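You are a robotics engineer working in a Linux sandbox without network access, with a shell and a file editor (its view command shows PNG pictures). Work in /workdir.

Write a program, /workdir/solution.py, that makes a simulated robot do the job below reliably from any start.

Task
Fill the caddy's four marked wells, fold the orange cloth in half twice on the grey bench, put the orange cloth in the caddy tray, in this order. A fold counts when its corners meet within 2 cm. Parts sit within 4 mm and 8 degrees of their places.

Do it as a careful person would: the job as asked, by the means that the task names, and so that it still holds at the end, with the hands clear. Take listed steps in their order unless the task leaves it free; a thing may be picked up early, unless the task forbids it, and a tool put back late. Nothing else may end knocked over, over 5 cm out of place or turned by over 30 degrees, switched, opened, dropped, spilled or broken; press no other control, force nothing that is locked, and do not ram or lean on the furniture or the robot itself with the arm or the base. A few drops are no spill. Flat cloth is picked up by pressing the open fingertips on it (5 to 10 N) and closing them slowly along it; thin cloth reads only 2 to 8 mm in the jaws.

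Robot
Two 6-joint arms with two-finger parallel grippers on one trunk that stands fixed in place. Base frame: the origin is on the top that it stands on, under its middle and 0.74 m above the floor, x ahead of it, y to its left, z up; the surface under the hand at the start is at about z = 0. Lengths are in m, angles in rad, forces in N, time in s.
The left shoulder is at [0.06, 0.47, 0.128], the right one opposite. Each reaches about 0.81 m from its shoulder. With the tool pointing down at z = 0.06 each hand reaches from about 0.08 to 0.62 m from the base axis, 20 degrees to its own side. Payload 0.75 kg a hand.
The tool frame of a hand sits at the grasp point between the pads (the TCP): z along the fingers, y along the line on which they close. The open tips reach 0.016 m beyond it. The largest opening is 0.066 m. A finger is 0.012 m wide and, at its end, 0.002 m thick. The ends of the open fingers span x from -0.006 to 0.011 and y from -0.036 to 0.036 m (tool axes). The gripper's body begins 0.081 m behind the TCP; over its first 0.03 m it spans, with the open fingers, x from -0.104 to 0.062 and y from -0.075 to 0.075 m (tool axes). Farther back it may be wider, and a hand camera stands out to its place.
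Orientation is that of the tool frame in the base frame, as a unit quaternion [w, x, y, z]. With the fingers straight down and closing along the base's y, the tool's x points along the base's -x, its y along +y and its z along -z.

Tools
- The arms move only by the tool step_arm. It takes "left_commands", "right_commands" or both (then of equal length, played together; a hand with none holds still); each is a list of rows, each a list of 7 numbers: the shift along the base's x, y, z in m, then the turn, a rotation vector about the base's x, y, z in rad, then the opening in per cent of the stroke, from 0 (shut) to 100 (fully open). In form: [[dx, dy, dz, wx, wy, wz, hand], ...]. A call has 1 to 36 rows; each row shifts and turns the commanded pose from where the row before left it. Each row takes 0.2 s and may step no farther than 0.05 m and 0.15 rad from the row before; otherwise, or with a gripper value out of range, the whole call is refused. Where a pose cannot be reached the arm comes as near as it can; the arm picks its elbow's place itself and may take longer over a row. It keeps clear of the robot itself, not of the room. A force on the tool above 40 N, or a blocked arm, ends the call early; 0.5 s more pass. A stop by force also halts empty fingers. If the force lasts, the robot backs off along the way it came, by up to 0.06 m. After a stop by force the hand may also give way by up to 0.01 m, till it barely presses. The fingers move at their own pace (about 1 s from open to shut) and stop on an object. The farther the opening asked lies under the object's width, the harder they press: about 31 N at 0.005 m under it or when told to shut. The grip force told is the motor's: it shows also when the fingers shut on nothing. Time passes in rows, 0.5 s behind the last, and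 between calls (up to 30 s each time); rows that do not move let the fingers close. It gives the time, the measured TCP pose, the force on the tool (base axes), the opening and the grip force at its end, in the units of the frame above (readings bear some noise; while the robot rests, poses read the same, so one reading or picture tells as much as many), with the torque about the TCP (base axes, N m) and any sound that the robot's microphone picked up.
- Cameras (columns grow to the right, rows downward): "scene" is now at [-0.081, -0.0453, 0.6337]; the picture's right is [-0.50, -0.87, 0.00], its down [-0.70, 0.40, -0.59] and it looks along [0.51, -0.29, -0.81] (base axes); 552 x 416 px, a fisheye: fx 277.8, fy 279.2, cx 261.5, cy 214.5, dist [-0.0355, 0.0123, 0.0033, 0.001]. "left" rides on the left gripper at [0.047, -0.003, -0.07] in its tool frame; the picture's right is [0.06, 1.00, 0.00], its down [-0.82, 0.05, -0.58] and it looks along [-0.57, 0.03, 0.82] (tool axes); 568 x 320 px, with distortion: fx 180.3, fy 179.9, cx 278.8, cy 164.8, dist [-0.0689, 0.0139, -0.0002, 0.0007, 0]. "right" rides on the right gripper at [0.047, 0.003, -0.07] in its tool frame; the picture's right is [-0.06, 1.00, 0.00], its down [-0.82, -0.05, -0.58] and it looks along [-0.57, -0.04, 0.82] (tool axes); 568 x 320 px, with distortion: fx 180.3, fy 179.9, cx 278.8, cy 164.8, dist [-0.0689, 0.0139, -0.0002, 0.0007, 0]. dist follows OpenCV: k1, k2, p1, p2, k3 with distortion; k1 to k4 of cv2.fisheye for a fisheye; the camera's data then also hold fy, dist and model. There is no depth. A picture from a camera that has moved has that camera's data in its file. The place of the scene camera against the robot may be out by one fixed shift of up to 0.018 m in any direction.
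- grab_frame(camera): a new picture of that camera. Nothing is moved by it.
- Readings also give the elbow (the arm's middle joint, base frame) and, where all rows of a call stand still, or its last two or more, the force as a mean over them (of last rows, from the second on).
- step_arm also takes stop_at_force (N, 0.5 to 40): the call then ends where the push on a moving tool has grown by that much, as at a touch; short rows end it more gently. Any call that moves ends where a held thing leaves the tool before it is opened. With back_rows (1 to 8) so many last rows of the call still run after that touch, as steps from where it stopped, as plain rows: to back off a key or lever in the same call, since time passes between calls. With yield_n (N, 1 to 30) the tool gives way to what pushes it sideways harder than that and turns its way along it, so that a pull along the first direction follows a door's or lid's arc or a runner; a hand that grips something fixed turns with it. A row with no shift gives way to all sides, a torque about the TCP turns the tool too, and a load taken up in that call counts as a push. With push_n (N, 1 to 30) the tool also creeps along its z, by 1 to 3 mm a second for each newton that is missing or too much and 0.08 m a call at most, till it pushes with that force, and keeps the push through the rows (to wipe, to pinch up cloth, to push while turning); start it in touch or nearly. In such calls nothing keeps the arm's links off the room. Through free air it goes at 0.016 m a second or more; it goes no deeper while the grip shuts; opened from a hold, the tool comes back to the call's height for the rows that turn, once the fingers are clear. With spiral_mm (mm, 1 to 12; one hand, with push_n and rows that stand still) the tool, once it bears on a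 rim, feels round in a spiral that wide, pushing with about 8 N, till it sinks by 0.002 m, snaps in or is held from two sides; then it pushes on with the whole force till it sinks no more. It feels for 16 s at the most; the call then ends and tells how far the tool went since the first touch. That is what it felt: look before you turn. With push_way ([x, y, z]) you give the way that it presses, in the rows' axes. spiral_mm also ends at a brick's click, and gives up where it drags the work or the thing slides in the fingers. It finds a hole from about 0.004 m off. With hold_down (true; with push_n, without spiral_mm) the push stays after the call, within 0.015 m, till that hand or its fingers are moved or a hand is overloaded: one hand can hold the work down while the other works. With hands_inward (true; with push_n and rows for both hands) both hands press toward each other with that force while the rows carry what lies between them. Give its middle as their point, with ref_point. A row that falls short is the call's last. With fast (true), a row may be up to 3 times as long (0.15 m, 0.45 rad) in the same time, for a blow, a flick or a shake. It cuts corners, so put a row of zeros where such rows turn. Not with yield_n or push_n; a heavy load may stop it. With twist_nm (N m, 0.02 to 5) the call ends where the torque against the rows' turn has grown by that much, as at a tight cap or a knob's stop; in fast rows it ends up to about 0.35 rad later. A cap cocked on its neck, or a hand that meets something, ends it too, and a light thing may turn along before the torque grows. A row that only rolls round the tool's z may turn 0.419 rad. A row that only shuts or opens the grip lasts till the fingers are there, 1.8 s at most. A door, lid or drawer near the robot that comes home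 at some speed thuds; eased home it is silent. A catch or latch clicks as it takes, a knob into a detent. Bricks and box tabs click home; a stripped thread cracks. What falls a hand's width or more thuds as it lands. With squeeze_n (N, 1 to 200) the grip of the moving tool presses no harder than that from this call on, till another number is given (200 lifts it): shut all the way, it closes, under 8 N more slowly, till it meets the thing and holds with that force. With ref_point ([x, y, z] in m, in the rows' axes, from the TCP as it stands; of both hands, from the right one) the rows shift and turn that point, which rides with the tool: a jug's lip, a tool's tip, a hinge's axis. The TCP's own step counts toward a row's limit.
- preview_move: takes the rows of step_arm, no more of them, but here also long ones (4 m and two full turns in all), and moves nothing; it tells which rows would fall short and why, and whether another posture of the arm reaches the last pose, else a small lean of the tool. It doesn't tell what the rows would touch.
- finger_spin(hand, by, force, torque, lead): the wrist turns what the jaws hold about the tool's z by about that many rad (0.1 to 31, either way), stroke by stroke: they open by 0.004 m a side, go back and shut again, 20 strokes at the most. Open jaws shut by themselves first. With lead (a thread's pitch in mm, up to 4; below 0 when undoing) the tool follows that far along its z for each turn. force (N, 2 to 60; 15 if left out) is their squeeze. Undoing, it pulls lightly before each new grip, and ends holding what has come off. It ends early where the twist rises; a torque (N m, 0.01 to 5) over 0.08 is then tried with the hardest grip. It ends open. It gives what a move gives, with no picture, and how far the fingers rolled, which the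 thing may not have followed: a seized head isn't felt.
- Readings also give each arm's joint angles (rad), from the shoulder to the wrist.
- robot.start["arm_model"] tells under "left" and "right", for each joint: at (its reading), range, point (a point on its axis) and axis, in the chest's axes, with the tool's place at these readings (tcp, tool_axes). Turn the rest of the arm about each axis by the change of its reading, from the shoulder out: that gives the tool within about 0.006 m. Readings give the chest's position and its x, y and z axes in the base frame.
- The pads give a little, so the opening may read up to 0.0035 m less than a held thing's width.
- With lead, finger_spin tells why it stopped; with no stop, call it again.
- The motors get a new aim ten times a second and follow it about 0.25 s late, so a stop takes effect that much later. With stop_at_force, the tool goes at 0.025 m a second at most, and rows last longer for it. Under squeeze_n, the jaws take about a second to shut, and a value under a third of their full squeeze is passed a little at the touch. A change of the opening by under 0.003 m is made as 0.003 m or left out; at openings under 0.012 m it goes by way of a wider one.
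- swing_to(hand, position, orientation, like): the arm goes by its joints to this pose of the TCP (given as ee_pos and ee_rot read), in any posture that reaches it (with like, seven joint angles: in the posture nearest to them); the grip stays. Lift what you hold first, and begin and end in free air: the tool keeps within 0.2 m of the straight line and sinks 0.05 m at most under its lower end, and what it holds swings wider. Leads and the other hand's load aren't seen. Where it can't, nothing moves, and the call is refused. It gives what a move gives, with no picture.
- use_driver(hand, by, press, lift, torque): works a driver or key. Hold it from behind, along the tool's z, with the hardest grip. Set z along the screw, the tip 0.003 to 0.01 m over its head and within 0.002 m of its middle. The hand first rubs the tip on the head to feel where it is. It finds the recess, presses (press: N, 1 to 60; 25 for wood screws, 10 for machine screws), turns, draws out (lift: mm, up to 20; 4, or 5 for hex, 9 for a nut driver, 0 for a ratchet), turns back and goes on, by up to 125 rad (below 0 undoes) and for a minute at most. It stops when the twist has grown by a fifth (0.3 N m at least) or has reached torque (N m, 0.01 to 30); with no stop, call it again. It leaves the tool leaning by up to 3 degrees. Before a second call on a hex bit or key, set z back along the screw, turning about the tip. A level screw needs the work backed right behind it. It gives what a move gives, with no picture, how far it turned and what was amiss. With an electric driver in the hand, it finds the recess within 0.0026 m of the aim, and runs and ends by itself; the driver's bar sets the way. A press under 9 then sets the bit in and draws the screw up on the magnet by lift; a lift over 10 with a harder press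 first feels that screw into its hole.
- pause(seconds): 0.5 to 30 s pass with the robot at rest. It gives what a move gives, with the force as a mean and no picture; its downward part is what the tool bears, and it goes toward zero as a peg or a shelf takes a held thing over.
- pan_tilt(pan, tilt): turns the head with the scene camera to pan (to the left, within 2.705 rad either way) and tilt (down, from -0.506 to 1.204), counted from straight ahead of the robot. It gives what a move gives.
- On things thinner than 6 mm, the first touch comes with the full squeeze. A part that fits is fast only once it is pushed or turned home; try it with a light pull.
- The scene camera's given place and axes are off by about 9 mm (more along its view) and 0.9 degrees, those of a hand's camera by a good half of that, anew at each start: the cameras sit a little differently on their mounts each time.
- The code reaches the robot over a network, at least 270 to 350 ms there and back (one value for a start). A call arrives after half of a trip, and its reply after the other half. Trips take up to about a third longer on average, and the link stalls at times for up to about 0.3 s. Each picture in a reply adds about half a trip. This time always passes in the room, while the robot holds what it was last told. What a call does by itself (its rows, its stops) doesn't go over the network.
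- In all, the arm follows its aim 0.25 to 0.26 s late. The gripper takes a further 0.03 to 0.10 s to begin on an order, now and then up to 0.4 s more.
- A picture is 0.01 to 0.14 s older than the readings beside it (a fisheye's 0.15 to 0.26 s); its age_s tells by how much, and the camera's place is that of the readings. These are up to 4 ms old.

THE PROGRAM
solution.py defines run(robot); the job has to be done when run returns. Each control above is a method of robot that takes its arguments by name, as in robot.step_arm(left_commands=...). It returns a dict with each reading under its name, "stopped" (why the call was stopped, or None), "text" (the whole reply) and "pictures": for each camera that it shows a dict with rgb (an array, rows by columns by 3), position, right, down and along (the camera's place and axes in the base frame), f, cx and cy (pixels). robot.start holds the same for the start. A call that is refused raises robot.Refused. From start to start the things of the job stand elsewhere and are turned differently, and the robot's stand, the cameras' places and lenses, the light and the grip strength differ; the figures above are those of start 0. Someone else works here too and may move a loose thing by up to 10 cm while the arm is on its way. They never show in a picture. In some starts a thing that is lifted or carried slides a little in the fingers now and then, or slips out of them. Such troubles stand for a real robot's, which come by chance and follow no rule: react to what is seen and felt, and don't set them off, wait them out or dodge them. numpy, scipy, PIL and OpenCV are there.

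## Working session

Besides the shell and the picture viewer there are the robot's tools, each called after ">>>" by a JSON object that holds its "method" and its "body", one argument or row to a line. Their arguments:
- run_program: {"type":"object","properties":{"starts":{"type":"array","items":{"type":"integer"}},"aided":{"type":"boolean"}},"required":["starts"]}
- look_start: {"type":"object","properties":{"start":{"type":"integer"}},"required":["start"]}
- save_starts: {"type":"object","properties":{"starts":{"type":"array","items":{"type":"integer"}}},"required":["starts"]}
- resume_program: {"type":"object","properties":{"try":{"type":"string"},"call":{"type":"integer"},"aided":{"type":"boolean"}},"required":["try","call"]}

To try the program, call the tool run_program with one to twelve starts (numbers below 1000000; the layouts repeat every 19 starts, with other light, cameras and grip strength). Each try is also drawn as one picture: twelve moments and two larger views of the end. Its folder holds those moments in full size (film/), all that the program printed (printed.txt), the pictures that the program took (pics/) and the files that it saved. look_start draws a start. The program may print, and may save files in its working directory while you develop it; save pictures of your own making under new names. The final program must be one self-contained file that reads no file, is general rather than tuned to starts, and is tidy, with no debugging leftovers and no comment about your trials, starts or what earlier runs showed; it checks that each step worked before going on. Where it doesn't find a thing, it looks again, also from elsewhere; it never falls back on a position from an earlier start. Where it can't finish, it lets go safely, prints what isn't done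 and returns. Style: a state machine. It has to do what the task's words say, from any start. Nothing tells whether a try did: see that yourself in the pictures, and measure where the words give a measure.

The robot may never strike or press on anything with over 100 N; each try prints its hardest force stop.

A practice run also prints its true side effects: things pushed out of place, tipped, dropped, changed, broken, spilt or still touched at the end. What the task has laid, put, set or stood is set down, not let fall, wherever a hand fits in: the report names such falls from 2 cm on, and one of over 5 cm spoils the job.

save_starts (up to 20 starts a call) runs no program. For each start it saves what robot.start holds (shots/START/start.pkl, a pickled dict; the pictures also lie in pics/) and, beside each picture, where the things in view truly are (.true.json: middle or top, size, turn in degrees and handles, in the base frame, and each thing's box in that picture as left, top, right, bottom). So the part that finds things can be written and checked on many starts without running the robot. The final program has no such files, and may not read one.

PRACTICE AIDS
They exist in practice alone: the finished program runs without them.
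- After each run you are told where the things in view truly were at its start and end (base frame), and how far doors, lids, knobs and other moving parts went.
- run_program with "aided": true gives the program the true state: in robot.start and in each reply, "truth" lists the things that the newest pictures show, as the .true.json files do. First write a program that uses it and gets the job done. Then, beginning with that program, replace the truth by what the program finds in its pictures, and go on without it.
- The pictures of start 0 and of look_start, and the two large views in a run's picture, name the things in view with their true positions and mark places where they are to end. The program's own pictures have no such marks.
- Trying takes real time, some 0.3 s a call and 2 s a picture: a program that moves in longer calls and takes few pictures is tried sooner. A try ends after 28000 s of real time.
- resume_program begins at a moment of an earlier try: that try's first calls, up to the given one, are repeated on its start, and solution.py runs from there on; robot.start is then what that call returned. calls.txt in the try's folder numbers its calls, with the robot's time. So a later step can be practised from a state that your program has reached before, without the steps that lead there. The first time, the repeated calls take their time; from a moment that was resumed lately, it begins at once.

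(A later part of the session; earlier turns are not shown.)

>>> {"method": "run_program", "body": {
  "starts": [0,1,3,5,8,10,11,12,15,16,17,18],
  "aided": true
}}

```text
start 0: the program ran to its end; ended at 524 s after 293 calls; force stops 0; side effects: none; picture: runs/081_start0/film.png
truly, at the start (base frame, m): teal caddy middle [0.366, -0.29, 0.014], turned 100.0 degrees; small spray bottle middle [0.309, -0.127, 0.05], turned 103.0 degrees; lens brush middle [0.147, -0.05, 0.048], turned -56.0 degrees; swab tube middle [0.412, -0.039, 0.04], turned 85.0 degrees; air duster can middle [0.234, -0.057, 0.05], turned -129.0 degrees; orange cloth middle [0.376, 0.066, 0.02], its own corners [[0.321, 0.141, 0.009], [0.358, 0.075, 0.003], [0.33, 0.041, 0.01], [0.476, 0.121, 0.001]], 26% lying open; grey bench top [0.341, -0.125, 0.0], turned -90.0 degrees; caddy tray top [0.393, -0.285, 0.004], turned 100.0 degrees; grey panel meter middle [0.406, -0.46, 0.021], turned -90.0 degrees; white panel meter middle [0.326, -0.46, 0.021], turned -90.0 degrees; black panel meter middle [0.246, -0.46, 0.021], turned -90.0 degrees; red mushroom head middle [0.364, -0.538, 0.013], turned -90.0 degrees; black pointer knob middle [0.298, -0.538, 0.01], turned -90.0 degrees; yellow stop collar middle [0.441, -0.543, 0.005], turned -90.0 degrees; blue pointer knob middle [0.237, -0.538, 0.01], turned -90.0 degrees; yellow patch lead middle [0.326, 0.334, 0.003]
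truly, at the end (base frame, m): teal caddy middle [0.366, -0.29, 0.014], turned 100.0 degrees; small spray bottle middle [0.283, -0.379, 0.054], turned 115.0 degrees; lens brush middle [0.273, -0.333, 0.052], turned -57.0 degrees; swab tube middle [0.266, -0.285, 0.044], turned 166.0 degrees; air duster can middle [0.258, -0.235, 0.054], turned 167.0 degrees; orange cloth middle [0.386, -0.303, 0.01], its own corners [[0.431, -0.234, 0.011], [0.411, -0.21, 0.019], [0.427, -0.203, 0.007], [0.444, -0.251, 0.007]], 28% lying open; grey bench top [0.341, -0.125, 0.0], turned -90.0 degrees; caddy tray top [0.393, -0.285, 0.004], turned 100.0 degrees; black panel meter middle [0.246, -0.46, 0.021], turned -90.0 degrees; white panel meter middle [0.326, -0.46, 0.021], turned -90.0 degrees; purple network plug middle [0.217, 0.469, 0.007], turned 0.0 degrees; blue pointer knob middle [0.237, -0.538, 0.01], turned -90.0 degrees; purple network plug middle [0.259, 0.469, 0.007], turned 0.0 degrees; green network plug middle [0.217, 0.551, 0.007], turned 180.0 degrees; black pointer knob middle [0.298, -0.538, 0.01], turned -90.0 degrees; green network plug middle [0.259, 0.551, 0.007], turned 180.0 degrees
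Done.

start 1: the program ran to its end; ended at 505 s after 276 calls; force stops 1, the hardest at 40 N; side effects: none; picture: runs/081_start1/film.png
truly, at the start (base frame, m): teal caddy middle [0.331, -0.209, 0.014], turned -90.0 degrees; small spray bottle middle [0.506, -0.073, 0.05], turned 97.0 degrees; lens brush middle [0.165, 0.079, 0.048], turned -91.0 degrees; swab tube middle [0.363, 0.021, 0.04], turned -113.0 degrees; air duster can middle [0.18, -0.006, 0.05], turned 16.0 degrees; orange cloth middle [0.342, 0.165, 0.018], its own corners [[0.298, 0.245, 0.008], [0.333, 0.169, 0.001], [0.292, 0.124, 0.022], [0.395, 0.254, 0.001]], 27% lying open; grey bench top [0.341, -0.025, 0.0], turned -90.0 degrees; caddy tray top [0.303, -0.209, 0.004], turned -90.0 degrees; white panel meter middle [0.326, -0.36, 0.021], turned -90.0 degrees; black panel meter middle [0.246, -0.36, 0.021], turned -90.0 degrees; grey panel meter middle [0.406, -0.36, 0.021], turned -90.0 degrees; red mushroom head middle [0.364, -0.438, 0.013], turned -90.0 degrees; black pointer knob middle [0.298, -0.438, 0.01], turned -90.0 degrees; blue pointer knob middle [0.237, -0.438, 0.01], turned -90.0 degrees; yellow stop collar middle [0.441, -0.443, 0.005], turned -90.0 degrees; yellow patch lead middle [0.326, 0.434, 0.003]
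truly, at the end (base frame, m): teal caddy middle [0.328, -0.22, 0.014], turned -89.0 degrees; small spray bottle middle [0.426, -0.143, 0.054], turned 133.0 degrees; lens brush middle [0.426, -0.192, 0.052], turned -41.0 degrees; swab tube middle [0.428, -0.238, 0.044], turned -159.0 degrees; air duster can middle [0.428, -0.29, 0.054], turned 3.0 degrees; orange cloth middle [0.289, -0.228, 0.009], its own corners [[0.341, -0.14, 0.005], [0.349, -0.173, 0.02], [0.335, -0.153, 0.011], [0.368, -0.177, 0.005]], 28% lying open; grey bench top [0.341, -0.025, 0.0], turned -90.0 degrees; caddy tray top [0.301, -0.221, 0.004], turned -89.0 degrees; blue pointer knob middle [0.237, -0.438, 0.01], turned -90.0 degrees; black pointer knob middle [0.298, -0.438, 0.01], turned -90.0 degrees; black panel meter middle [0.246, -0.36, 0.021], turned -90.0 degrees; red mushroom head middle [0.364, -0.438, 0.013], turned -90.0 degrees; purple network plug middle [0.217, 0.569, 0.007], turned 0.0 degrees; purple patch lead middle [0.238, 0.434, 0.003]; white panel meter middle [0.326, -0.36, 0.021], turned -90.0 degrees; purple network plug middle [0.259, 0.569, 0.007], turned 0.0 degrees
Done.

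start 3: the program ran to its end; ended at 583 s after 330 calls; force stops 0; side effects: none; picture: runs/081_start3/film.png
truly, at the start (base frame, m): teal caddy middle [0.516, -0.179, 0.014], turned 108.0 degrees; small spray bottle middle [0.201, -0.143, 0.05], turned -166.0 degrees; lens brush middle [0.18, -0.049, 0.048], turned 2.0 degrees; swab tube middle [0.533, -0.012, 0.04], turned 11.0 degrees; air duster can middle [0.358, 0.005, 0.05], turned -92.0 degrees; orange cloth middle [0.323, 0.14, 0.02], its own corners [[0.249, 0.206, 0.016], [0.293, 0.138, 0.003], [0.28, 0.088, 0.001], [0.392, 0.219, 0.001]], 27% lying open; grey bench top [0.341, -0.025, 0.0], turned -90.0 degrees; caddy tray top [0.542, -0.171, 0.004], turned 108.0 degrees; grey panel meter middle [0.406, -0.36, 0.021], turned -90.0 degrees; white panel meter middle [0.326, -0.36, 0.021], turned -90.0 degrees; black panel meter middle [0.246, -0.36, 0.021], turned -90.0 degrees; red mushroom head middle [0.364, -0.438, 0.013], turned -90.0 degrees; black pointer knob middle [0.298, -0.438, 0.01], turned -90.0 degrees; yellow stop collar middle [0.441, -0.443, 0.005], turned -90.0 degrees; blue pointer knob middle [0.237, -0.438, 0.01], turned -90.0 degrees; yellow patch lead middle [0.325, 0.434, 0.003]
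truly, at the end (base frame, m): teal caddy middle [0.516, -0.179, 0.014], turned 108.0 degrees; small spray bottle middle [0.444, -0.278, 0.054], turned -162.0 degrees; lens brush middle [0.429, -0.232, 0.052], turned 10.0 degrees; swab tube middle [0.415, -0.188, 0.044], turned 51.0 degrees; air duster can middle [0.4, -0.138, 0.054], turned -152.0 degrees; orange cloth middle [0.315, 0.137, 0.006], its own corners [[0.371, 0.229, 0.001], [0.327, 0.18, 0.005], [0.334, 0.217, 0.007], [0.384, 0.212, 0.015]], 30% lying open; grey bench top [0.341, -0.025, 0.0], turned -90.0 degrees; caddy tray top [0.542, -0.171, 0.004], turned 108.0 degrees; blue pointer knob middle [0.237, -0.438, 0.01], turned -90.0 degrees; black pointer knob middle [0.298, -0.438, 0.01], turned -90.0 degrees; black panel meter middle [0.246, -0.36, 0.021], turned -90.0 degrees; red mushroom head middle [0.364, -0.438, 0.013], turned -90.0 degrees; purple patch lead middle [0.237, 0.434, 0.003]; purple network plug middle [0.217, 0.57, 0.007], turned 0.0 degrees; white panel meter middle [0.326, -0.36, 0.021], turned -90.0 degrees; purple network plug middle [0.259, 0.57, 0.007], turned 0.0 degrees
Not done: the cloth is not in the tray

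start 5: the program ran to its end; ended at 719 s after 388 calls; force stops 0; side effects: none; picture: runs/081_start5/film.png
truly, at the start (base frame, m): teal caddy middle [0.449, -0.206, 0.014], turned -92.0 degrees; small spray bottle middle [0.387, -0.007, 0.05], turned 25.0 degrees; lens brush middle [0.494, -0.052, 0.048], turned 148.0 degrees; swab tube middle [0.448, 0.084, 0.04], turned 126.0 degrees; air duster can middle [0.182, -0.18, 0.05], turned -43.0 degrees; orange cloth middle [0.29, 0.153, 0.018], its own corners [[0.251, 0.25, 0.025], [0.272, 0.165, 0.001], [0.245, 0.1, 0.018], [0.325, 0.253, 0.001]], 28% lying open; grey bench top [0.341, -0.025, 0.0], turned -90.0 degrees; caddy tray top [0.422, -0.205, 0.004], turned -92.0 degrees; white panel meter middle [0.326, -0.36, 0.021], turned -90.0 degrees; black panel meter middle [0.246, -0.36, 0.021], turned -90.0 degrees; grey panel meter middle [0.406, -0.36, 0.021], turned -90.0 degrees; black pointer knob middle [0.298, -0.438, 0.01], turned -90.0 degrees; red mushroom head middle [0.364, -0.438, 0.013], turned -90.0 degrees; blue pointer knob middle [0.237, -0.438, 0.01], turned -90.0 degrees; yellow patch lead middle [0.325, 0.434, 0.003]; purple patch lead middle [0.237, 0.434, 0.003]
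truly, at the end (base frame, m): teal caddy middle [0.449, -0.206, 0.014], turned -92.0 degrees; small spray bottle middle [0.551, -0.135, 0.054], turned -7.0 degrees; lens brush middle [0.548, -0.185, 0.052], turned 168.0 degrees; swab tube middle [0.546, -0.23, 0.044], turned 107.0 degrees; air duster can middle [0.544, -0.282, 0.054], turned -55.0 degrees; orange cloth middle [0.411, -0.209, 0.011], its own corners [[0.464, -0.167, 0.008], [0.464, -0.161, 0.026], [0.486, -0.127, 0.01], [0.489, -0.165, 0.005]], 29% lying open; grey bench top [0.341, -0.025, 0.0], turned -90.0 degrees; caddy tray top [0.422, -0.205, 0.004], turned -92.0 degrees; blue pointer knob middle [0.237, -0.438, 0.01], turned -90.0 degrees; black pointer knob middle [0.298, -0.438, 0.01], turned -90.0 degrees; purple network plug middle [0.217, 0.57, 0.007], turned 0.0 degrees; purple network plug middle [0.259, 0.57, 0.007], turned 0.0 degrees; purple patch lead middle [0.237, 0.434, 0.003]; black panel meter middle [0.246, -0.36, 0.021], turned -90.0 degrees; red mushroom head middle [0.364, -0.438, 0.013], turned -90.0 degrees; yellow network plug middle [0.305, 0.57, 0.007], turned 0.0 degrees
Done.

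start 8: the program ran to its end; ended at 644 s after 348 calls; force stops 0; side effects: none; picture: runs/081_start8/film.png
truly, at the start (base frame, m): teal caddy middle [0.395, -0.206, 0.014], turned -97.0 degrees; small spray bottle middle [0.299, -0.041, 0.05], turned 88.0 degrees; lens brush middle [0.39, 0.0, 0.048], turned -51.0 degrees; swab tube middle [0.166, 0.062, 0.04], turned -85.0 degrees; air duster can middle [0.127, -0.084, 0.05], turned -85.0 degrees; orange cloth middle [0.338, 0.104, 0.019], its own corners [[0.278, 0.169, 0.011], [0.325, 0.106, 0.003], [0.297, 0.051, 0.008], [0.402, 0.195, 0.001]], 28% lying open; grey bench top [0.341, -0.025, 0.0], turned -90.0 degrees; caddy tray top [0.368, -0.203, 0.004], turned -97.0 degrees; white panel meter middle [0.326, -0.36, 0.021], turned -90.0 degrees; black panel meter middle [0.246, -0.36, 0.021], turned -90.0 degrees; grey panel meter middle [0.406, -0.36, 0.021], turned -90.0 degrees; yellow patch lead middle [0.325, 0.434, 0.003]; red mushroom head middle [0.364, -0.438, 0.013], turned -90.0 degrees; purple patch lead middle [0.237, 0.434, 0.003]; black pointer knob middle [0.298, -0.438, 0.01], turned -90.0 degrees; blue pointer knob middle [0.237, -0.438, 0.01], turned -90.0 degrees
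truly, at the end (base frame, m): teal caddy middle [0.395, -0.206, 0.014], turned -97.0 degrees; small spray bottle middle [0.501, -0.146, 0.054], turned 41.0 degrees; lens brush middle [0.496, -0.194, 0.052], turned -82.0 degrees; swab tube middle [0.49, -0.238, 0.044], turned -119.0 degrees; air duster can middle [0.483, -0.291, 0.054], turned -109.0 degrees; orange cloth middle [0.361, -0.177, 0.013], its own corners [[0.431, -0.21, 0.014], [0.428, -0.202, 0.02], [0.345, -0.04, 0.001], [0.374, -0.062, 0.02]], 36% lying open; grey bench top [0.341, -0.025, 0.0], turned -90.0 degrees; caddy tray top [0.368, -0.203, 0.004], turned -97.0 degrees; blue pointer knob middle [0.237, -0.438, 0.01], turned -90.0 degrees; black pointer knob middle [0.298, -0.438, 0.01], turned -90.0 degrees; black panel meter middle [0.246, -0.36, 0.021], turned -90.0 degrees; purple network plug middle [0.217, 0.57, 0.007], turned 0.0 degrees; purple network plug middle [0.259, 0.57, 0.007], turned 0.0 degrees; purple patch lead middle [0.237, 0.434, 0.003]; red mushroom head middle [0.364, -0.438, 0.013], turned -90.0 degrees; white panel meter middle [0.326, -0.36, 0.021], turned -90.0 degrees
Not done: the cloth is not in the tray

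start 10: the program ran to its end; ended at 627 s after 341 calls; force stops 0; side effects: none; picture: runs/081_start10/film.png
truly, at the start (base frame, m): teal caddy middle [0.433, -0.151, 0.014], turned 77.0 degrees; small spray bottle middle [0.457, 0.091, 0.05], turned 85.0 degrees; lens brush middle [0.229, -0.024, 0.048], turned 118.0 degrees; swab tube middle [0.326, 0.013, 0.04], turned 76.0 degrees; air duster can middle [0.192, 0.044, 0.05], turned -169.0 degrees; orange cloth middle [0.395, 0.181, 0.017], its own corners [[0.3, 0.232, 0.005], [0.365, 0.179, 0.001], [0.414, 0.127, 0.039], [0.449, 0.285, 0.001]], 33% lying open; grey bench top [0.341, -0.025, 0.0], turned -90.0 degrees; caddy tray top [0.459, -0.157, 0.004], turned 77.0 degrees; white panel meter middle [0.326, -0.36, 0.021], turned -90.0 degrees; grey panel meter middle [0.406, -0.36, 0.021], turned -90.0 degrees; black panel meter middle [0.246, -0.36, 0.021], turned -90.0 degrees; red mushroom head middle [0.364, -0.438, 0.013], turned -90.0 degrees; black pointer knob middle [0.298, -0.438, 0.01], turned -90.0 degrees; blue pointer knob middle [0.237, -0.438, 0.01], turned -90.0 degrees; yellow stop collar middle [0.441, -0.443, 0.005], turned -90.0 degrees; yellow patch lead middle [0.325, 0.434, 0.003]
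truly, at the end (base frame, m): teal caddy middle [0.433, -0.151, 0.014], turned 77.0 degrees; small spray bottle middle [0.319, -0.2, 0.054], turned 60.0 degrees; lens brush middle [0.331, -0.152, 0.052], turned 99.0 degrees; swab tube middle [0.341, -0.107, 0.044], turned 125.0 degrees; air duster can middle [0.353, -0.058, 0.054], turned 171.0 degrees; orange cloth middle [0.446, -0.135, 0.014], its own corners [[0.496, -0.167, 0.005], [0.477, -0.14, 0.018], [0.469, 0.0, 0.002], [0.48, -0.035, 0.019]], 35% lying open; grey bench top [0.341, -0.025, 0.0], turned -90.0 degrees; caddy tray top [0.459, -0.157, 0.004], turned 77.0 degrees; blue pointer knob middle [0.237, -0.438, 0.01], turned -90.0 degrees; black pointer knob middle [0.298, -0.438, 0.01], turned -90.0 degrees; purple network plug middle [0.217, 0.57, 0.007], turned 0.0 degrees; purple network plug middle [0.259, 0.57, 0.007], turned 0.0 degrees; purple patch lead middle [0.237, 0.434, 0.003]; black panel meter middle [0.246, -0.36, 0.021], turned -90.0 degrees; yellow network plug middle [0.305, 0.57, 0.007], turned 0.0 degrees; red mushroom head middle [0.364, -0.438, 0.013], turned -90.0 degrees
Not done: the cloth is not in the tray

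start 11: the program ran to its end; ended at 623 s after 330 calls; force stops 0; side effects: none; picture: runs/081_start11/film.png
truly, at the start (base frame, m): teal caddy middle [0.283, -0.191, 0.014], turned -82.0 degrees; small spray bottle middle [0.184, 0.095, 0.05], turned -57.0 degrees; lens brush middle [0.475, 0.086, 0.048], turned -14.0 degrees; swab tube middle [0.483, -0.113, 0.04], turned -50.0 degrees; air duster can middle [0.363, -0.024, 0.05], turned -63.0 degrees; orange cloth middle [0.363, 0.191, 0.02], its own corners [[0.298, 0.259, 0.015], [0.345, 0.192, 0.001], [0.309, 0.155, 0.001], [0.442, 0.245, 0.001]], 24% lying open; grey bench top [0.341, -0.025, 0.0], turned -90.0 degrees; caddy tray top [0.256, -0.195, 0.004], turned -82.0 degrees; white panel meter middle [0.326, -0.36, 0.021], turned -90.0 degrees; black panel meter middle [0.246, -0.36, 0.021], turned -90.0 degrees; grey panel meter middle [0.406, -0.36, 0.021], turned -90.0 degrees; black pointer knob middle [0.298, -0.438, 0.01], turned -90.0 degrees; red mushroom head middle [0.364, -0.438, 0.013], turned -90.0 degrees; yellow patch lead middle [0.325, 0.434, 0.003]; blue pointer knob middle [0.237, -0.438, 0.01], turned -90.0 degrees; purple patch lead middle [0.237, 0.434, 0.003]
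truly, at the end (base frame, m): teal caddy middle [0.283, -0.191, 0.014], turned -82.0 degrees; small spray bottle middle [0.37, -0.104, 0.054], turned -97.0 degrees; lens brush middle [0.377, -0.153, 0.052], turned -29.0 degrees; swab tube middle [0.383, -0.197, 0.044], turned 7.0 degrees; air duster can middle [0.391, -0.249, 0.054], turned 6.0 degrees; orange cloth middle [0.245, -0.196, 0.011], its own corners [[0.297, -0.142, 0.017], [0.291, -0.134, 0.01], [0.298, -0.113, 0.02], [0.296, -0.102, 0.006]], 28% lying open; grey bench top [0.341, -0.025, 0.0], turned -90.0 degrees; caddy tray top [0.256, -0.195, 0.004], turned -82.0 degrees; blue pointer knob middle [0.237, -0.438, 0.01], turned -90.0 degrees; black pointer knob middle [0.298, -0.438, 0.01], turned -90.0 degrees; black panel meter middle [0.246, -0.36, 0.021], turned -90.0 degrees; purple network plug middle [0.217, 0.57, 0.007], turned 0.0 degrees; red mushroom head middle [0.364, -0.438, 0.013], turned -90.0 degrees; purple network plug middle [0.259, 0.57, 0.007], turned 0.0 degrees; white panel meter middle [0.326, -0.36, 0.021], turned -90.0 degrees; purple patch lead middle [0.237, 0.434, 0.003]
Done.

start 12: the program ran to its end; ended at 908 s after 496 calls; force stops 2, the hardest at 40 N; side effects: none; picture: runs/081_start12/film.png
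truly, at the start (base frame, m): teal caddy middle [0.333, -0.15, 0.014], turned -88.0 degrees; small spray bottle middle [0.425, 0.03, 0.05], turned 118.0 degrees; lens brush middle [0.367, 0.043, 0.048], turned 144.0 degrees; swab tube middle [0.267, 0.153, 0.04], turned 179.0 degrees; air duster can middle [0.295, 0.084, 0.05], turned 105.0 degrees; orange cloth middle [0.363, 0.211, 0.019], its own corners [[0.293, 0.271, 0.013], [0.349, 0.213, 0.001], [0.311, 0.169, 0.011], [0.437, 0.275, 0.003]], 24% lying open; grey bench top [0.341, 0.025, 0.0], turned -90.0 degrees; caddy tray top [0.305, -0.151, 0.004], turned -88.0 degrees; black panel meter middle [0.246, -0.31, 0.021], turned -90.0 degrees; white panel meter middle [0.326, -0.31, 0.021], turned -90.0 degrees; grey panel meter middle [0.406, -0.31, 0.021], turned -90.0 degrees; yellow patch lead middle [0.325, 0.484, 0.003]; purple patch lead middle [0.237, 0.484, 0.003]; black pointer knob middle [0.298, -0.388, 0.01], turned -90.0 degrees; blue pointer knob middle [0.237, -0.388, 0.01], turned -90.0 degrees; red mushroom head middle [0.364, -0.388, 0.013], turned -90.0 degrees
truly, at the end (base frame, m): teal caddy middle [0.333, -0.15, 0.014], turned -88.0 degrees; small spray bottle middle [0.429, -0.073, 0.054], turned 85.0 degrees; lens brush middle [0.43, -0.123, 0.052], turned 150.0 degrees; swab tube middle [0.432, -0.168, 0.044], turned 140.0 degrees; air duster can middle [0.434, -0.219, 0.054], turned 109.0 degrees; orange cloth middle [0.291, -0.166, 0.013], its own corners [[0.38, -0.164, 0.036], [0.302, -0.113, 0.042], [0.368, -0.105, 0.01], [0.383, -0.125, 0.01]], 28% lying open; grey bench top [0.341, 0.025, 0.0], turned -90.0 degrees; caddy tray top [0.305, -0.151, 0.004], turned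 -88.0 degrees; purple patch lead middle [0.237, 0.484, 0.003]; blue pointer knob middle [0.237, -0.388, 0.01], turned -90.0 degrees; black pointer knob middle [0.298, -0.388, 0.01], turned -90.0 degrees; yellow patch lead middle [0.325, 0.484, 0.003]; red mushroom head middle [0.364, -0.388, 0.013], turned -90.0 degrees; purple network plug middle [0.217, 0.62, 0.007], turned 0.0 degrees; purple network plug middle [0.259, 0.62, 0.007], turned 0.0 degrees; black panel meter middle [0.246, -0.31, 0.021], turned -90.0 degrees
Done.

start 15: the program ran to its end; ended at 1130 s after 590 calls; force stops 1, the hardest at 40 N; side effects: none; picture: runs/081_start15/film.png
truly, at the start (base frame, m): teal caddy middle [0.395, -0.271, 0.014], turned -77.0 degrees; small spray bottle middle [0.394, -0.099, 0.05], turned 68.0 degrees; lens brush middle [0.18, -0.262, 0.048], turned 64.0 degrees; swab tube middle [0.214, -0.124, 0.04], turned 91.0 degrees; air duster can middle [0.206, -0.189, 0.05], turned 176.0 degrees; orange cloth middle [0.371, 0.09, 0.018], its own corners [[0.28, 0.131, 0.017], [0.322, 0.093, 0.001], [0.361, 0.042, 0.017], [0.425, 0.198, 0.001]], 32% lying open; grey bench top [0.341, -0.125, 0.0], turned -90.0 degrees; caddy tray top [0.368, -0.277, 0.004], turned -77.0 degrees; yellow network plug middle [0.347, 0.469, 0.007], turned 0.0 degrees; yellow network plug middle [0.305, 0.469, 0.007], turned 0.0 degrees; red network plug middle [0.347, 0.551, 0.007], turned -180.0 degrees; patch chart middle [0.615, 0.51, 0.133], turned -90.0 degrees; red network plug middle [0.305, 0.551, 0.007], turned -180.0 degrees; white panel meter middle [0.326, -0.46, 0.021], turned -90.0 degrees; purple network plug middle [0.259, 0.469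, 0.007], turned 0.0 degrees; black panel meter middle [0.246, -0.46, 0.021], turned -90.0 degrees
truly, at the end (base frame, m): teal caddy middle [0.395, -0.271, 0.014], turned -77.0 degrees; small spray bottle middle [0.475, -0.176, 0.054], turned 56.0 degrees; lens brush middle [0.485, -0.223, 0.052], turned 91.0 degrees; swab tube middle [0.495, -0.268, 0.044], turned 120.0 degrees; air duster can middle [0.508, -0.318, 0.054], turned -170.0 degrees; orange cloth middle [0.296, -0.011, 0.006], its own corners [[0.371, 0.04, 0.001], [0.355, 0.035, 0.005], [0.353, 0.041, 0.02], [0.343, 0.075, 0.001]], 29% lying open; grey bench top [0.341, -0.125, 0.0], turned -90.0 degrees; caddy tray top [0.368, -0.277, 0.004], turned -77.0 degrees; yellow patch lead middle [0.326, 0.334, 0.003]; purple patch lead middle [0.238, 0.334, 0.003]; white panel meter middle [0.326, -0.46, 0.021], turned -90.0 degrees; grey panel meter middle [0.406, -0.46, 0.021], turned -90.0 degrees; black panel meter middle [0.246, -0.46, 0.021], turned -90.0 degrees; yellow network plug middle [0.347, 0.469, 0.007], turned 0.0 degrees; yellow network plug middle [0.305, 0.469, 0.007], turned 0.0 degrees; purple network plug middle [0.259, 0.469, 0.007], turned 0.0 degrees
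Not done: the cloth is not in the tray

start 16: the program ran to its end; ended at 1124 s after 574 calls; force stops 0; side effects: none; picture: runs/081_start16/film.png
truly, at the start (base frame, m): teal caddy middle [0.321, -0.179, 0.014], turned -85.0 degrees; small spray bottle middle [0.227, 0.073, 0.05], turned 87.0 degrees; lens brush middle [0.358, -0.008, 0.048], turned -159.0 degrees; swab tube middle [0.427, -0.011, 0.04], turned 175.0 degrees; air duster can middle [0.141, -0.033, 0.05], turned -3.0 degrees; orange cloth middle [0.388, 0.184, 0.019], its own corners [[0.3, 0.239, 0.022], [0.367, 0.189, 0.001], [0.359, 0.126, 0.012], [0.447, 0.275, 0.001]], 29% lying open; grey bench top [0.341, -0.025, 0.0], turned -90.0 degrees; caddy tray top [0.294, -0.181, 0.004], turned -85.0 degrees; grey panel meter middle [0.406, -0.36, 0.021], turned -90.0 degrees; white panel meter middle [0.326, -0.36, 0.021], turned -90.0 degrees; black panel meter middle [0.246, -0.36, 0.021], turned -90.0 degrees; red mushroom head middle [0.364, -0.438, 0.013], turned -90.0 degrees; black pointer knob middle [0.298, -0.438, 0.01], turned -90.0 degrees; yellow stop collar middle [0.441, -0.443, 0.005], turned -90.0 degrees; blue pointer knob middle [0.237, -0.438, 0.01], turned -90.0 degrees; yellow patch lead middle [0.326, 0.434, 0.003]
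truly, at the end (base frame, m): teal caddy middle [0.321, -0.179, 0.014], turned -85.0 degrees; small spray bottle middle [0.413, -0.097, 0.054], turned 38.0 degrees; lens brush middle [0.418, -0.146, 0.052], turned -116.0 degrees; swab tube middle [0.421, -0.191, 0.044], turned -128.0 degrees; air duster can middle [0.426, -0.244, 0.054], turned -17.0 degrees; orange cloth middle [0.333, 0.134, 0.002], its own corners [[0.469, 0.272, 0.006], [0.465, -0.001, 0.001], [0.204, 0.003, 0.004], [0.206, 0.261, 0.001]], 94% lying open; grey bench top [0.341, -0.025, 0.0], turned -90.0 degrees; caddy tray top [0.294, -0.181, 0.004], turned -85.0 degrees; purple patch lead middle [0.238, 0.434, 0.003]; yellow patch lead middle [0.326, 0.434, 0.003]; purple network plug middle [0.217, 0.569, 0.007], turned 0.0 degrees; purple network plug middle [0.259, 0.569, 0.007], turned 0.0 degrees; yellow network plug middle [0.305, 0.569, 0.007], turned 0.0 degrees; yellow network plug middle [0.347, 0.569, 0.007], turned 0.0 degrees; black panel meter middle [0.246, -0.36, 0.021], turned -90.0 degrees; white panel meter middle [0.326, -0.36, 0.021], turned -90.0 degrees
Not done: the cloth is not folded twice; the cloth is not in the tray

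start 17: the program ran to its end; ended at 1128 s after 579 calls; force stops 0; side effects: none; picture: runs/081_start17/film.png
truly, at the start (base frame, m): teal caddy middle [0.307, -0.144, 0.014], turned -79.0 degrees; small spray bottle middle [0.519, -0.038, 0.05], turned -24.0 degrees; lens brush middle [0.255, 0.113, 0.048], turned 115.0 degrees; swab tube middle [0.304, 0.053, 0.04], turned -46.0 degrees; air duster can middle [0.209, 0.048, 0.05], turned 170.0 degrees; orange cloth middle [0.393, 0.251, 0.02], its own corners [[0.309, 0.291, 0.01], [0.362, 0.243, 0.001], [0.367, 0.22, 0.011], [0.486, 0.321, 0.001]], 27% lying open; grey bench top [0.341, 0.025, 0.0], turned -90.0 degrees; caddy tray top [0.28, -0.149, 0.004], turned -79.0 degrees; white panel meter middle [0.326, -0.31, 0.021], turned -90.0 degrees; black panel meter middle [0.246, -0.31, 0.021], turned -90.0 degrees; grey panel meter middle [0.406, -0.31, 0.021], turned -90.0 degrees; red mushroom head middle [0.364, -0.388, 0.013], turned -90.0 degrees; black pointer knob middle [0.298, -0.388, 0.01], turned -90.0 degrees; yellow patch lead middle [0.326, 0.484, 0.003]; blue pointer knob middle [0.237, -0.388, 0.01], turned -90.0 degrees; purple patch lead middle [0.238, 0.484, 0.003]
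truly, at the end (base frame, m): teal caddy middle [0.307, -0.144, 0.014], turned -79.0 degrees; small spray bottle middle [0.389, -0.051, 0.054], turned -24.0 degrees; lens brush middle [0.399, -0.099, 0.052], turned 90.0 degrees; swab tube middle [0.408, -0.144, 0.044], turned -90.0 degrees; air duster can middle [0.419, -0.196, 0.054], turned 168.0 degrees; orange cloth middle [0.314, 0.157, 0.003], its own corners [[0.219, 0.017, 0.001], [0.434, 0.031, 0.01], [0.449, 0.296, 0.001], [0.228, 0.289, 0.002]], 88% lying open; grey bench top [0.341, 0.025, 0.0], turned -90.0 degrees; caddy tray top [0.28, -0.149, 0.004], turned -79.0 degrees; purple patch lead middle [0.238, 0.484, 0.003]; yellow patch lead middle [0.326, 0.484, 0.003]; purple network plug middle [0.217, 0.619, 0.007], turned 0.0 degrees; purple network plug middle [0.259, 0.619, 0.007], turned 0.0 degrees; yellow network plug middle [0.305, 0.619, 0.007], turned 0.0 degrees; black panel meter middle [0.246, -0.31, 0.021], turned -90.0 degrees; yellow network plug middle [0.347, 0.619, 0.007], turned 0.0 degrees; white panel meter middle [0.326, -0.31, 0.021], turned -90.0 degrees
Not done: the cloth is not folded twice; the cloth is not in the tray

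start 18: the program ran to its end; ended at 558 s after 310 calls; force stops 0; side effects: none; picture: runs/081_start18/film.png
truly, at the start (base frame, m): teal caddy middle [0.418, -0.303, 0.014], turned -83.0 degrees; small spray bottle middle [0.182, -0.139, 0.05], turned -121.0 degrees; lens brush middle [0.274, -0.12, 0.048], turned -148.0 degrees; swab tube middle [0.417, -0.109, 0.04], turned 39.0 degrees; air duster can middle [0.213, -0.027, 0.05], turned -125.0 degrees; orange cloth middle [0.394, 0.078, 0.018], its own corners [[0.297, 0.093, 0.021], [0.359, 0.062, 0.003], [0.386, 0.014, 0.01], [0.4, 0.172, 0.001]], 29% lying open; grey bench top [0.341, -0.125, 0.0], turned -90.0 degrees; caddy tray top [0.39, -0.306, 0.004], turned -83.0 degrees; white panel meter middle [0.326, -0.46, 0.021], turned -90.0 degrees; grey panel meter middle [0.406, -0.46, 0.021], turned -90.0 degrees; black panel meter middle [0.246, -0.46, 0.021], turned -90.0 degrees; yellow patch lead middle [0.326, 0.334, 0.003]; purple patch lead middle [0.238, 0.334, 0.003]; red mushroom head middle [0.364, -0.538, 0.013], turned -90.0 degrees; black pointer knob middle [0.298, -0.538, 0.01], turned -90.0 degrees; blue pointer knob middle [0.237, -0.538, 0.01], turned -90.0 degrees
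truly, at the end (base frame, m): teal caddy middle [0.418, -0.303, 0.014], turned -83.0 degrees; small spray bottle middle [0.507, -0.217, 0.054], turned -160.0 degrees; lens brush middle [0.513, -0.266, 0.052], turned -124.0 degrees; swab tube middle [0.519, -0.312, 0.044], turned 60.0 degrees; air duster can middle [0.525, -0.363, 0.054], turned -123.0 degrees; orange cloth middle [0.391, -0.312, 0.009], its own corners [[0.446, -0.26, 0.008], [0.426, -0.234, 0.019], [0.473, -0.239, 0.008], [0.476, -0.278, 0.01]], 31% lying open; grey bench top [0.341, -0.125, 0.0], turned -90.0 degrees; caddy tray top [0.39, -0.306, 0.004], turned -83.0 degrees; black panel meter middle [0.246, -0.46, 0.021], turned -90.0 degrees; white panel meter middle [0.326, -0.46, 0.021], turned -90.0 degrees; purple network plug middle [0.217, 0.47, 0.007], turned 0.0 degrees; blue pointer knob middle [0.237, -0.538, 0.01], turned -90.0 degrees; purple network plug middle [0.259, 0.47, 0.007], turned 0.0 degrees; green network plug middle [0.217, 0.551, 0.007], turned -180.0 degrees; black pointer knob middle [0.298, -0.538, 0.01], turned -90.0 degrees; green network plug middle [0.259, 0.551, 0.007], turned -180.0 degrees
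Done.
```

```bash
cd /workdir; python tmp/q.py 081 | sed -E 's/low([12])\/[^ ]*/low\1/g'
```

```text
--0: #106 A0.26 dragF #119 A0.31 dragN #134 A0.47 #149 PINCH233 spread #167 A0.99 #182 PINCH227 low2 low2 low2 #204 **FOLD1[16,33] #209 A0.55 turn-101[ #218 A0.54 [17,33] #234 PINCH93 bare0.0 low1 low2 low1 #256 **FOLD2[16,24,26,26,34,50] #261 A0.28 turn1[ #270 A0.28 [15,24,26,27,33,49] #282 CARRY #290 **END[21,21,31,32,50,53]
--1: #106 A0.3 dragF #120 A0.64 dragN #134 A0.88 #151 PINCH225 #154!!the cloth is not in the fingers #158 A0.9 #173 PINCH228 low2 low2 low1 #195 **FOLD1[33,43] #200 A0.59 turn-91[ #209 A0.56 [34,43] #225 PINCH75 bare0.0 low1 low2 low1 #246 **FOLD2[11,25,26,33,43,44] #251 A0.29 #265 CARRY #273 **END[15,24,26,37,41,45]
--3: #125 A0.3 dragF #139 A0.71 #156 PINCH235 spread #173 A1.0 #189 PINCH229 low1 low2 low2 low1 #215 **FOLD1[19,28] #220 A0.49 turn-99[ #229 A0.48 [21,28] #243 PINCH67 bare0.0 low1 low2 low1 #266!!the arm fell short of its aim #268!!the arm fell short of its aim #270!!the arm fell short of its aim #272!!the arm fell short of its aim #274!!the arm fell short of its aim #276!!the arm fell short of its aim #280 A0.3 turn0[ #281!!the arm fell short of its aim #285 A0.3 turn-2[ #286!!the arm fell short of its aim #290 A0.3 turn-2[ #291!!the arm fell short of its aim #295 A0.3 turn-2[ #296!!the arm fell short of its aim #300 A0.3 turn-1[ #301!!the arm fell short of its aim #305 A0.3 turn-2[ #306!!the arm fell short of its aim #310 A0.3 turn-4[ #311!!the arm fell short of its aim #315 A0.3 turn-3[ #316!!the arm fell short of its aim #320 A0.3 turn-2[ #321!!the arm fell short of its aim #325 A0.3 turn-2[ #326!!the arm fell short of its aim #330 A0.3
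--5: #128 A0.29 dragF #142 A0.4 dragN #156 A0.43 dragF #170 A0.47 dragN #184 A0.45 #199 PINCH192 spread #216 A0.83 #233 PINCH225 spread #250 A0.84 dragF #261 A0.96 #277 PINCH233 low2 low2 low1 #298 **FOLD1[33,36] #303 A0.55 turn-105[ #312 A0.52 [33,43] #328 PINCH69 bare0.0 low1 low1 low0/0.19,0.18 #351 **FOLD2[23,27,29,32,33,48] #356 A0.28 turn-2[ #365 A0.28 [22,26,29,31,34,47] #377 CARRY #385 **END[18,25,32,38,43,45]
--8: #139 A0.29 dragF #153 A0.81 dragN #163 A0.78 #178 PINCH238 spread #196 A0.98 #212 PINCH247 low2 low2 low0/0.76,0.2 #235 **FOLD1[27,38] #240 A0.53 turn-95[ #249 A0.52 [28,39] #265 PINCH81 bare0.0 low1 low2 low0/0.09,0.17 #286 **FOLD2[14,25,29,45,45] #291 A0.28 turn-16[ #300 A0.28 [15,25,29,45,45,69] #313 CARRY #321 **END[27,40] #329 **END[21,40] #337 **END[13,40] #345 **END[10,41]
--10: #129 A0.38 dragF #143 A0.54 dragN #157 A0.54 #174 PINCH226 spread #191 A1.01 #206 PINCH217 low2 low2 low1 #228 **FOLD1[20,39] #233 A0.57 turn-100[ #242 A0.56 [19,37] #257 PINCH66 bare0.0 low1 low2 low0/0.9,0.78 #278 **FOLD2[18,33,38,40,44,46] #283 A0.29 turn-25[ #292 A0.29 [18,33,36,40,43,44] #306 CARRY #314 **END[39,44,65] #322 **END[38,39] #330 **END[32,39] #338 **END[35,40]
--11: #141 A0.29 dragF #155 A0.5 dragN #169 A0.51 #184 PINCH208 spread #202 A1.08 #217 PINCH221 low1 low2 low2 low2 #243 **FOLD1[19,19] #248 A0.57 turn-88[ #257 A0.54 [18,19] #272 PINCH81 bare0.0 low1 low2 low0/0.05,0.31 #293 **FOLD2[13,14,19,22,29,31] #298 A0.29 turn-5[ #307 A0.28 [14,16,19,22,30,31] #319 CARRY #327 **END[12,17,24,29,32,41]
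--12: #143 A0.29 dragF #157 A0.38 dragN #171 A0.47 #187 PINCH230 spread #204 A1.08 #219 PINCH226 low2 low1 low0/0.78,0.68 #242 **FOLD1[36,40] #247 A0.58 turn-93[ #256 A0.55 [35,40] #272 PINCH103 #275!!the cloth is not in the fingers #279 A0.52 #295 PINCH100 #298!!the cloth is not in the fingers #302 A0.52 #319 PINCH81 bare0.45 #321!!a layer of the cloth has stayed behind #336 A0.54 #353 PINCH95 bare0.18 #355!!a layer of the cloth has stayed behind #370 A0.53 turn6[ #379 A0.54 [34] #395 PINCH104 #398!!the cloth is not in the fingers #402 A0.49 #407!!the cloth's corner is not where it was #411 A0.49 #416!!the cloth's corner is not where it was #420 A0.49 #436 PINCH102 bare0.0 low2 low2 low0/0.48,0.34 #459 **FOLD2[32,50,66] #464 A0.31 turn-21[ #473 A0.3 [31,52,67] #485 CARRY #493 **END[25,46,65]
--15: #113 A0.33 dragF #127 A0.54 dragN #141 A0.72 #156 PINCH229 spread #174 A1.02 #189 PINCH228 low2 low2 low0/0.9,0.18 #210 **FOLD1[18,53] #215 A0.58 turn-105[ #224 A0.55 [19,54] #240 PINCH74 bare0.0 low2 low2 low1 #261 **FOLD2[4,29,32,55] #266 A0.31 dragF #280 A0.32 dragN #293 A0.31 #310 PINCH120 spread #328 A0.32 dragF #342 A0.33 dragN #356 A0.33 #372 PINCH126 spread #389 A0.41 dragF #403 A0.42 dragN #417 A0.41 #433 PINCH119 spread #450 A0.41 dragF #464 A0.42 #480 PINCH170 spread #498 A0.84 #514 PINCH215 low2 low2 low2 #529!!stopped in row 2 (right hand): the force on the to #533 A0.51 turn-84[ #542 A0.52 [25,45] turn-5[ #551 A0.52 [25,44] #567 PINCH84 bare0.0 low2 low2 low1 #588 **FOLD2[16,17,26,40,41,44]
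--16: #150 A0.29 dragF #164 A0.44 dragN #178 A0.51 #194 PINCH230 spread #213 A0.99 #230!!stopped in row 3 (right hand): the held thing left #236 A0.97 #254 PINCH238 low1 low1 spread #279 A1.0 #294 PINCH225 low1 low1 spread #321 A1.0 #336 PINCH215 low1 low1 spread #363 A0.97 #378 PINCH223 low1 low1 spread #405 A0.98 #421 PINCH237 low1 low1 spread #447 A0.98 #466 PINCH244 low2 low2 spread #493 A0.95 #509 PINCH219 low1 low1 spread #535 A0.94 #550 PINCH213 low2 low2 spread
--17: #188 A0.29 dragF #202 A0.37 dragN #216 A0.49 #232 PINCH222 spread #251 A0.99 #266 PINCH227 low1 low1 spread #292 A1.0 #307 PINCH224 low1 low1 spread #334 A1.0 #349 PINCH226 low1 low1 spread #376 A0.97 #391 PINCH222 low1 low1 spread #417 A0.94 #432 PINCH229 low2 low1 spread #459 A0.89 #474 PINCH230 low1 low1 spread #500 A0.89 #515 PINCH237 low1 low1 spread #541 A0.88 #556 PINCH235 low1 low1 spread
--18: #119 A0.32 dragF #134 A0.37 dragN #148 A0.72 #163 PINCH236 spread #182 A0.99 #197 PINCH221 low2 low2 low0/0.92,0.88 #220 **FOLD1[14,48] #225 A0.56 turn-98[ #234 A0.54 [15,48] #250 PINCH86 bare0.0 low1 low1 low1 #272 **FOLD2[28,33,36,41,48,63] #277 A0.3 turn7[ #286 A0.3 [30,31,37,44,46,68] #299 CARRY #307 **END[34,34,35,39,48,67]
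```

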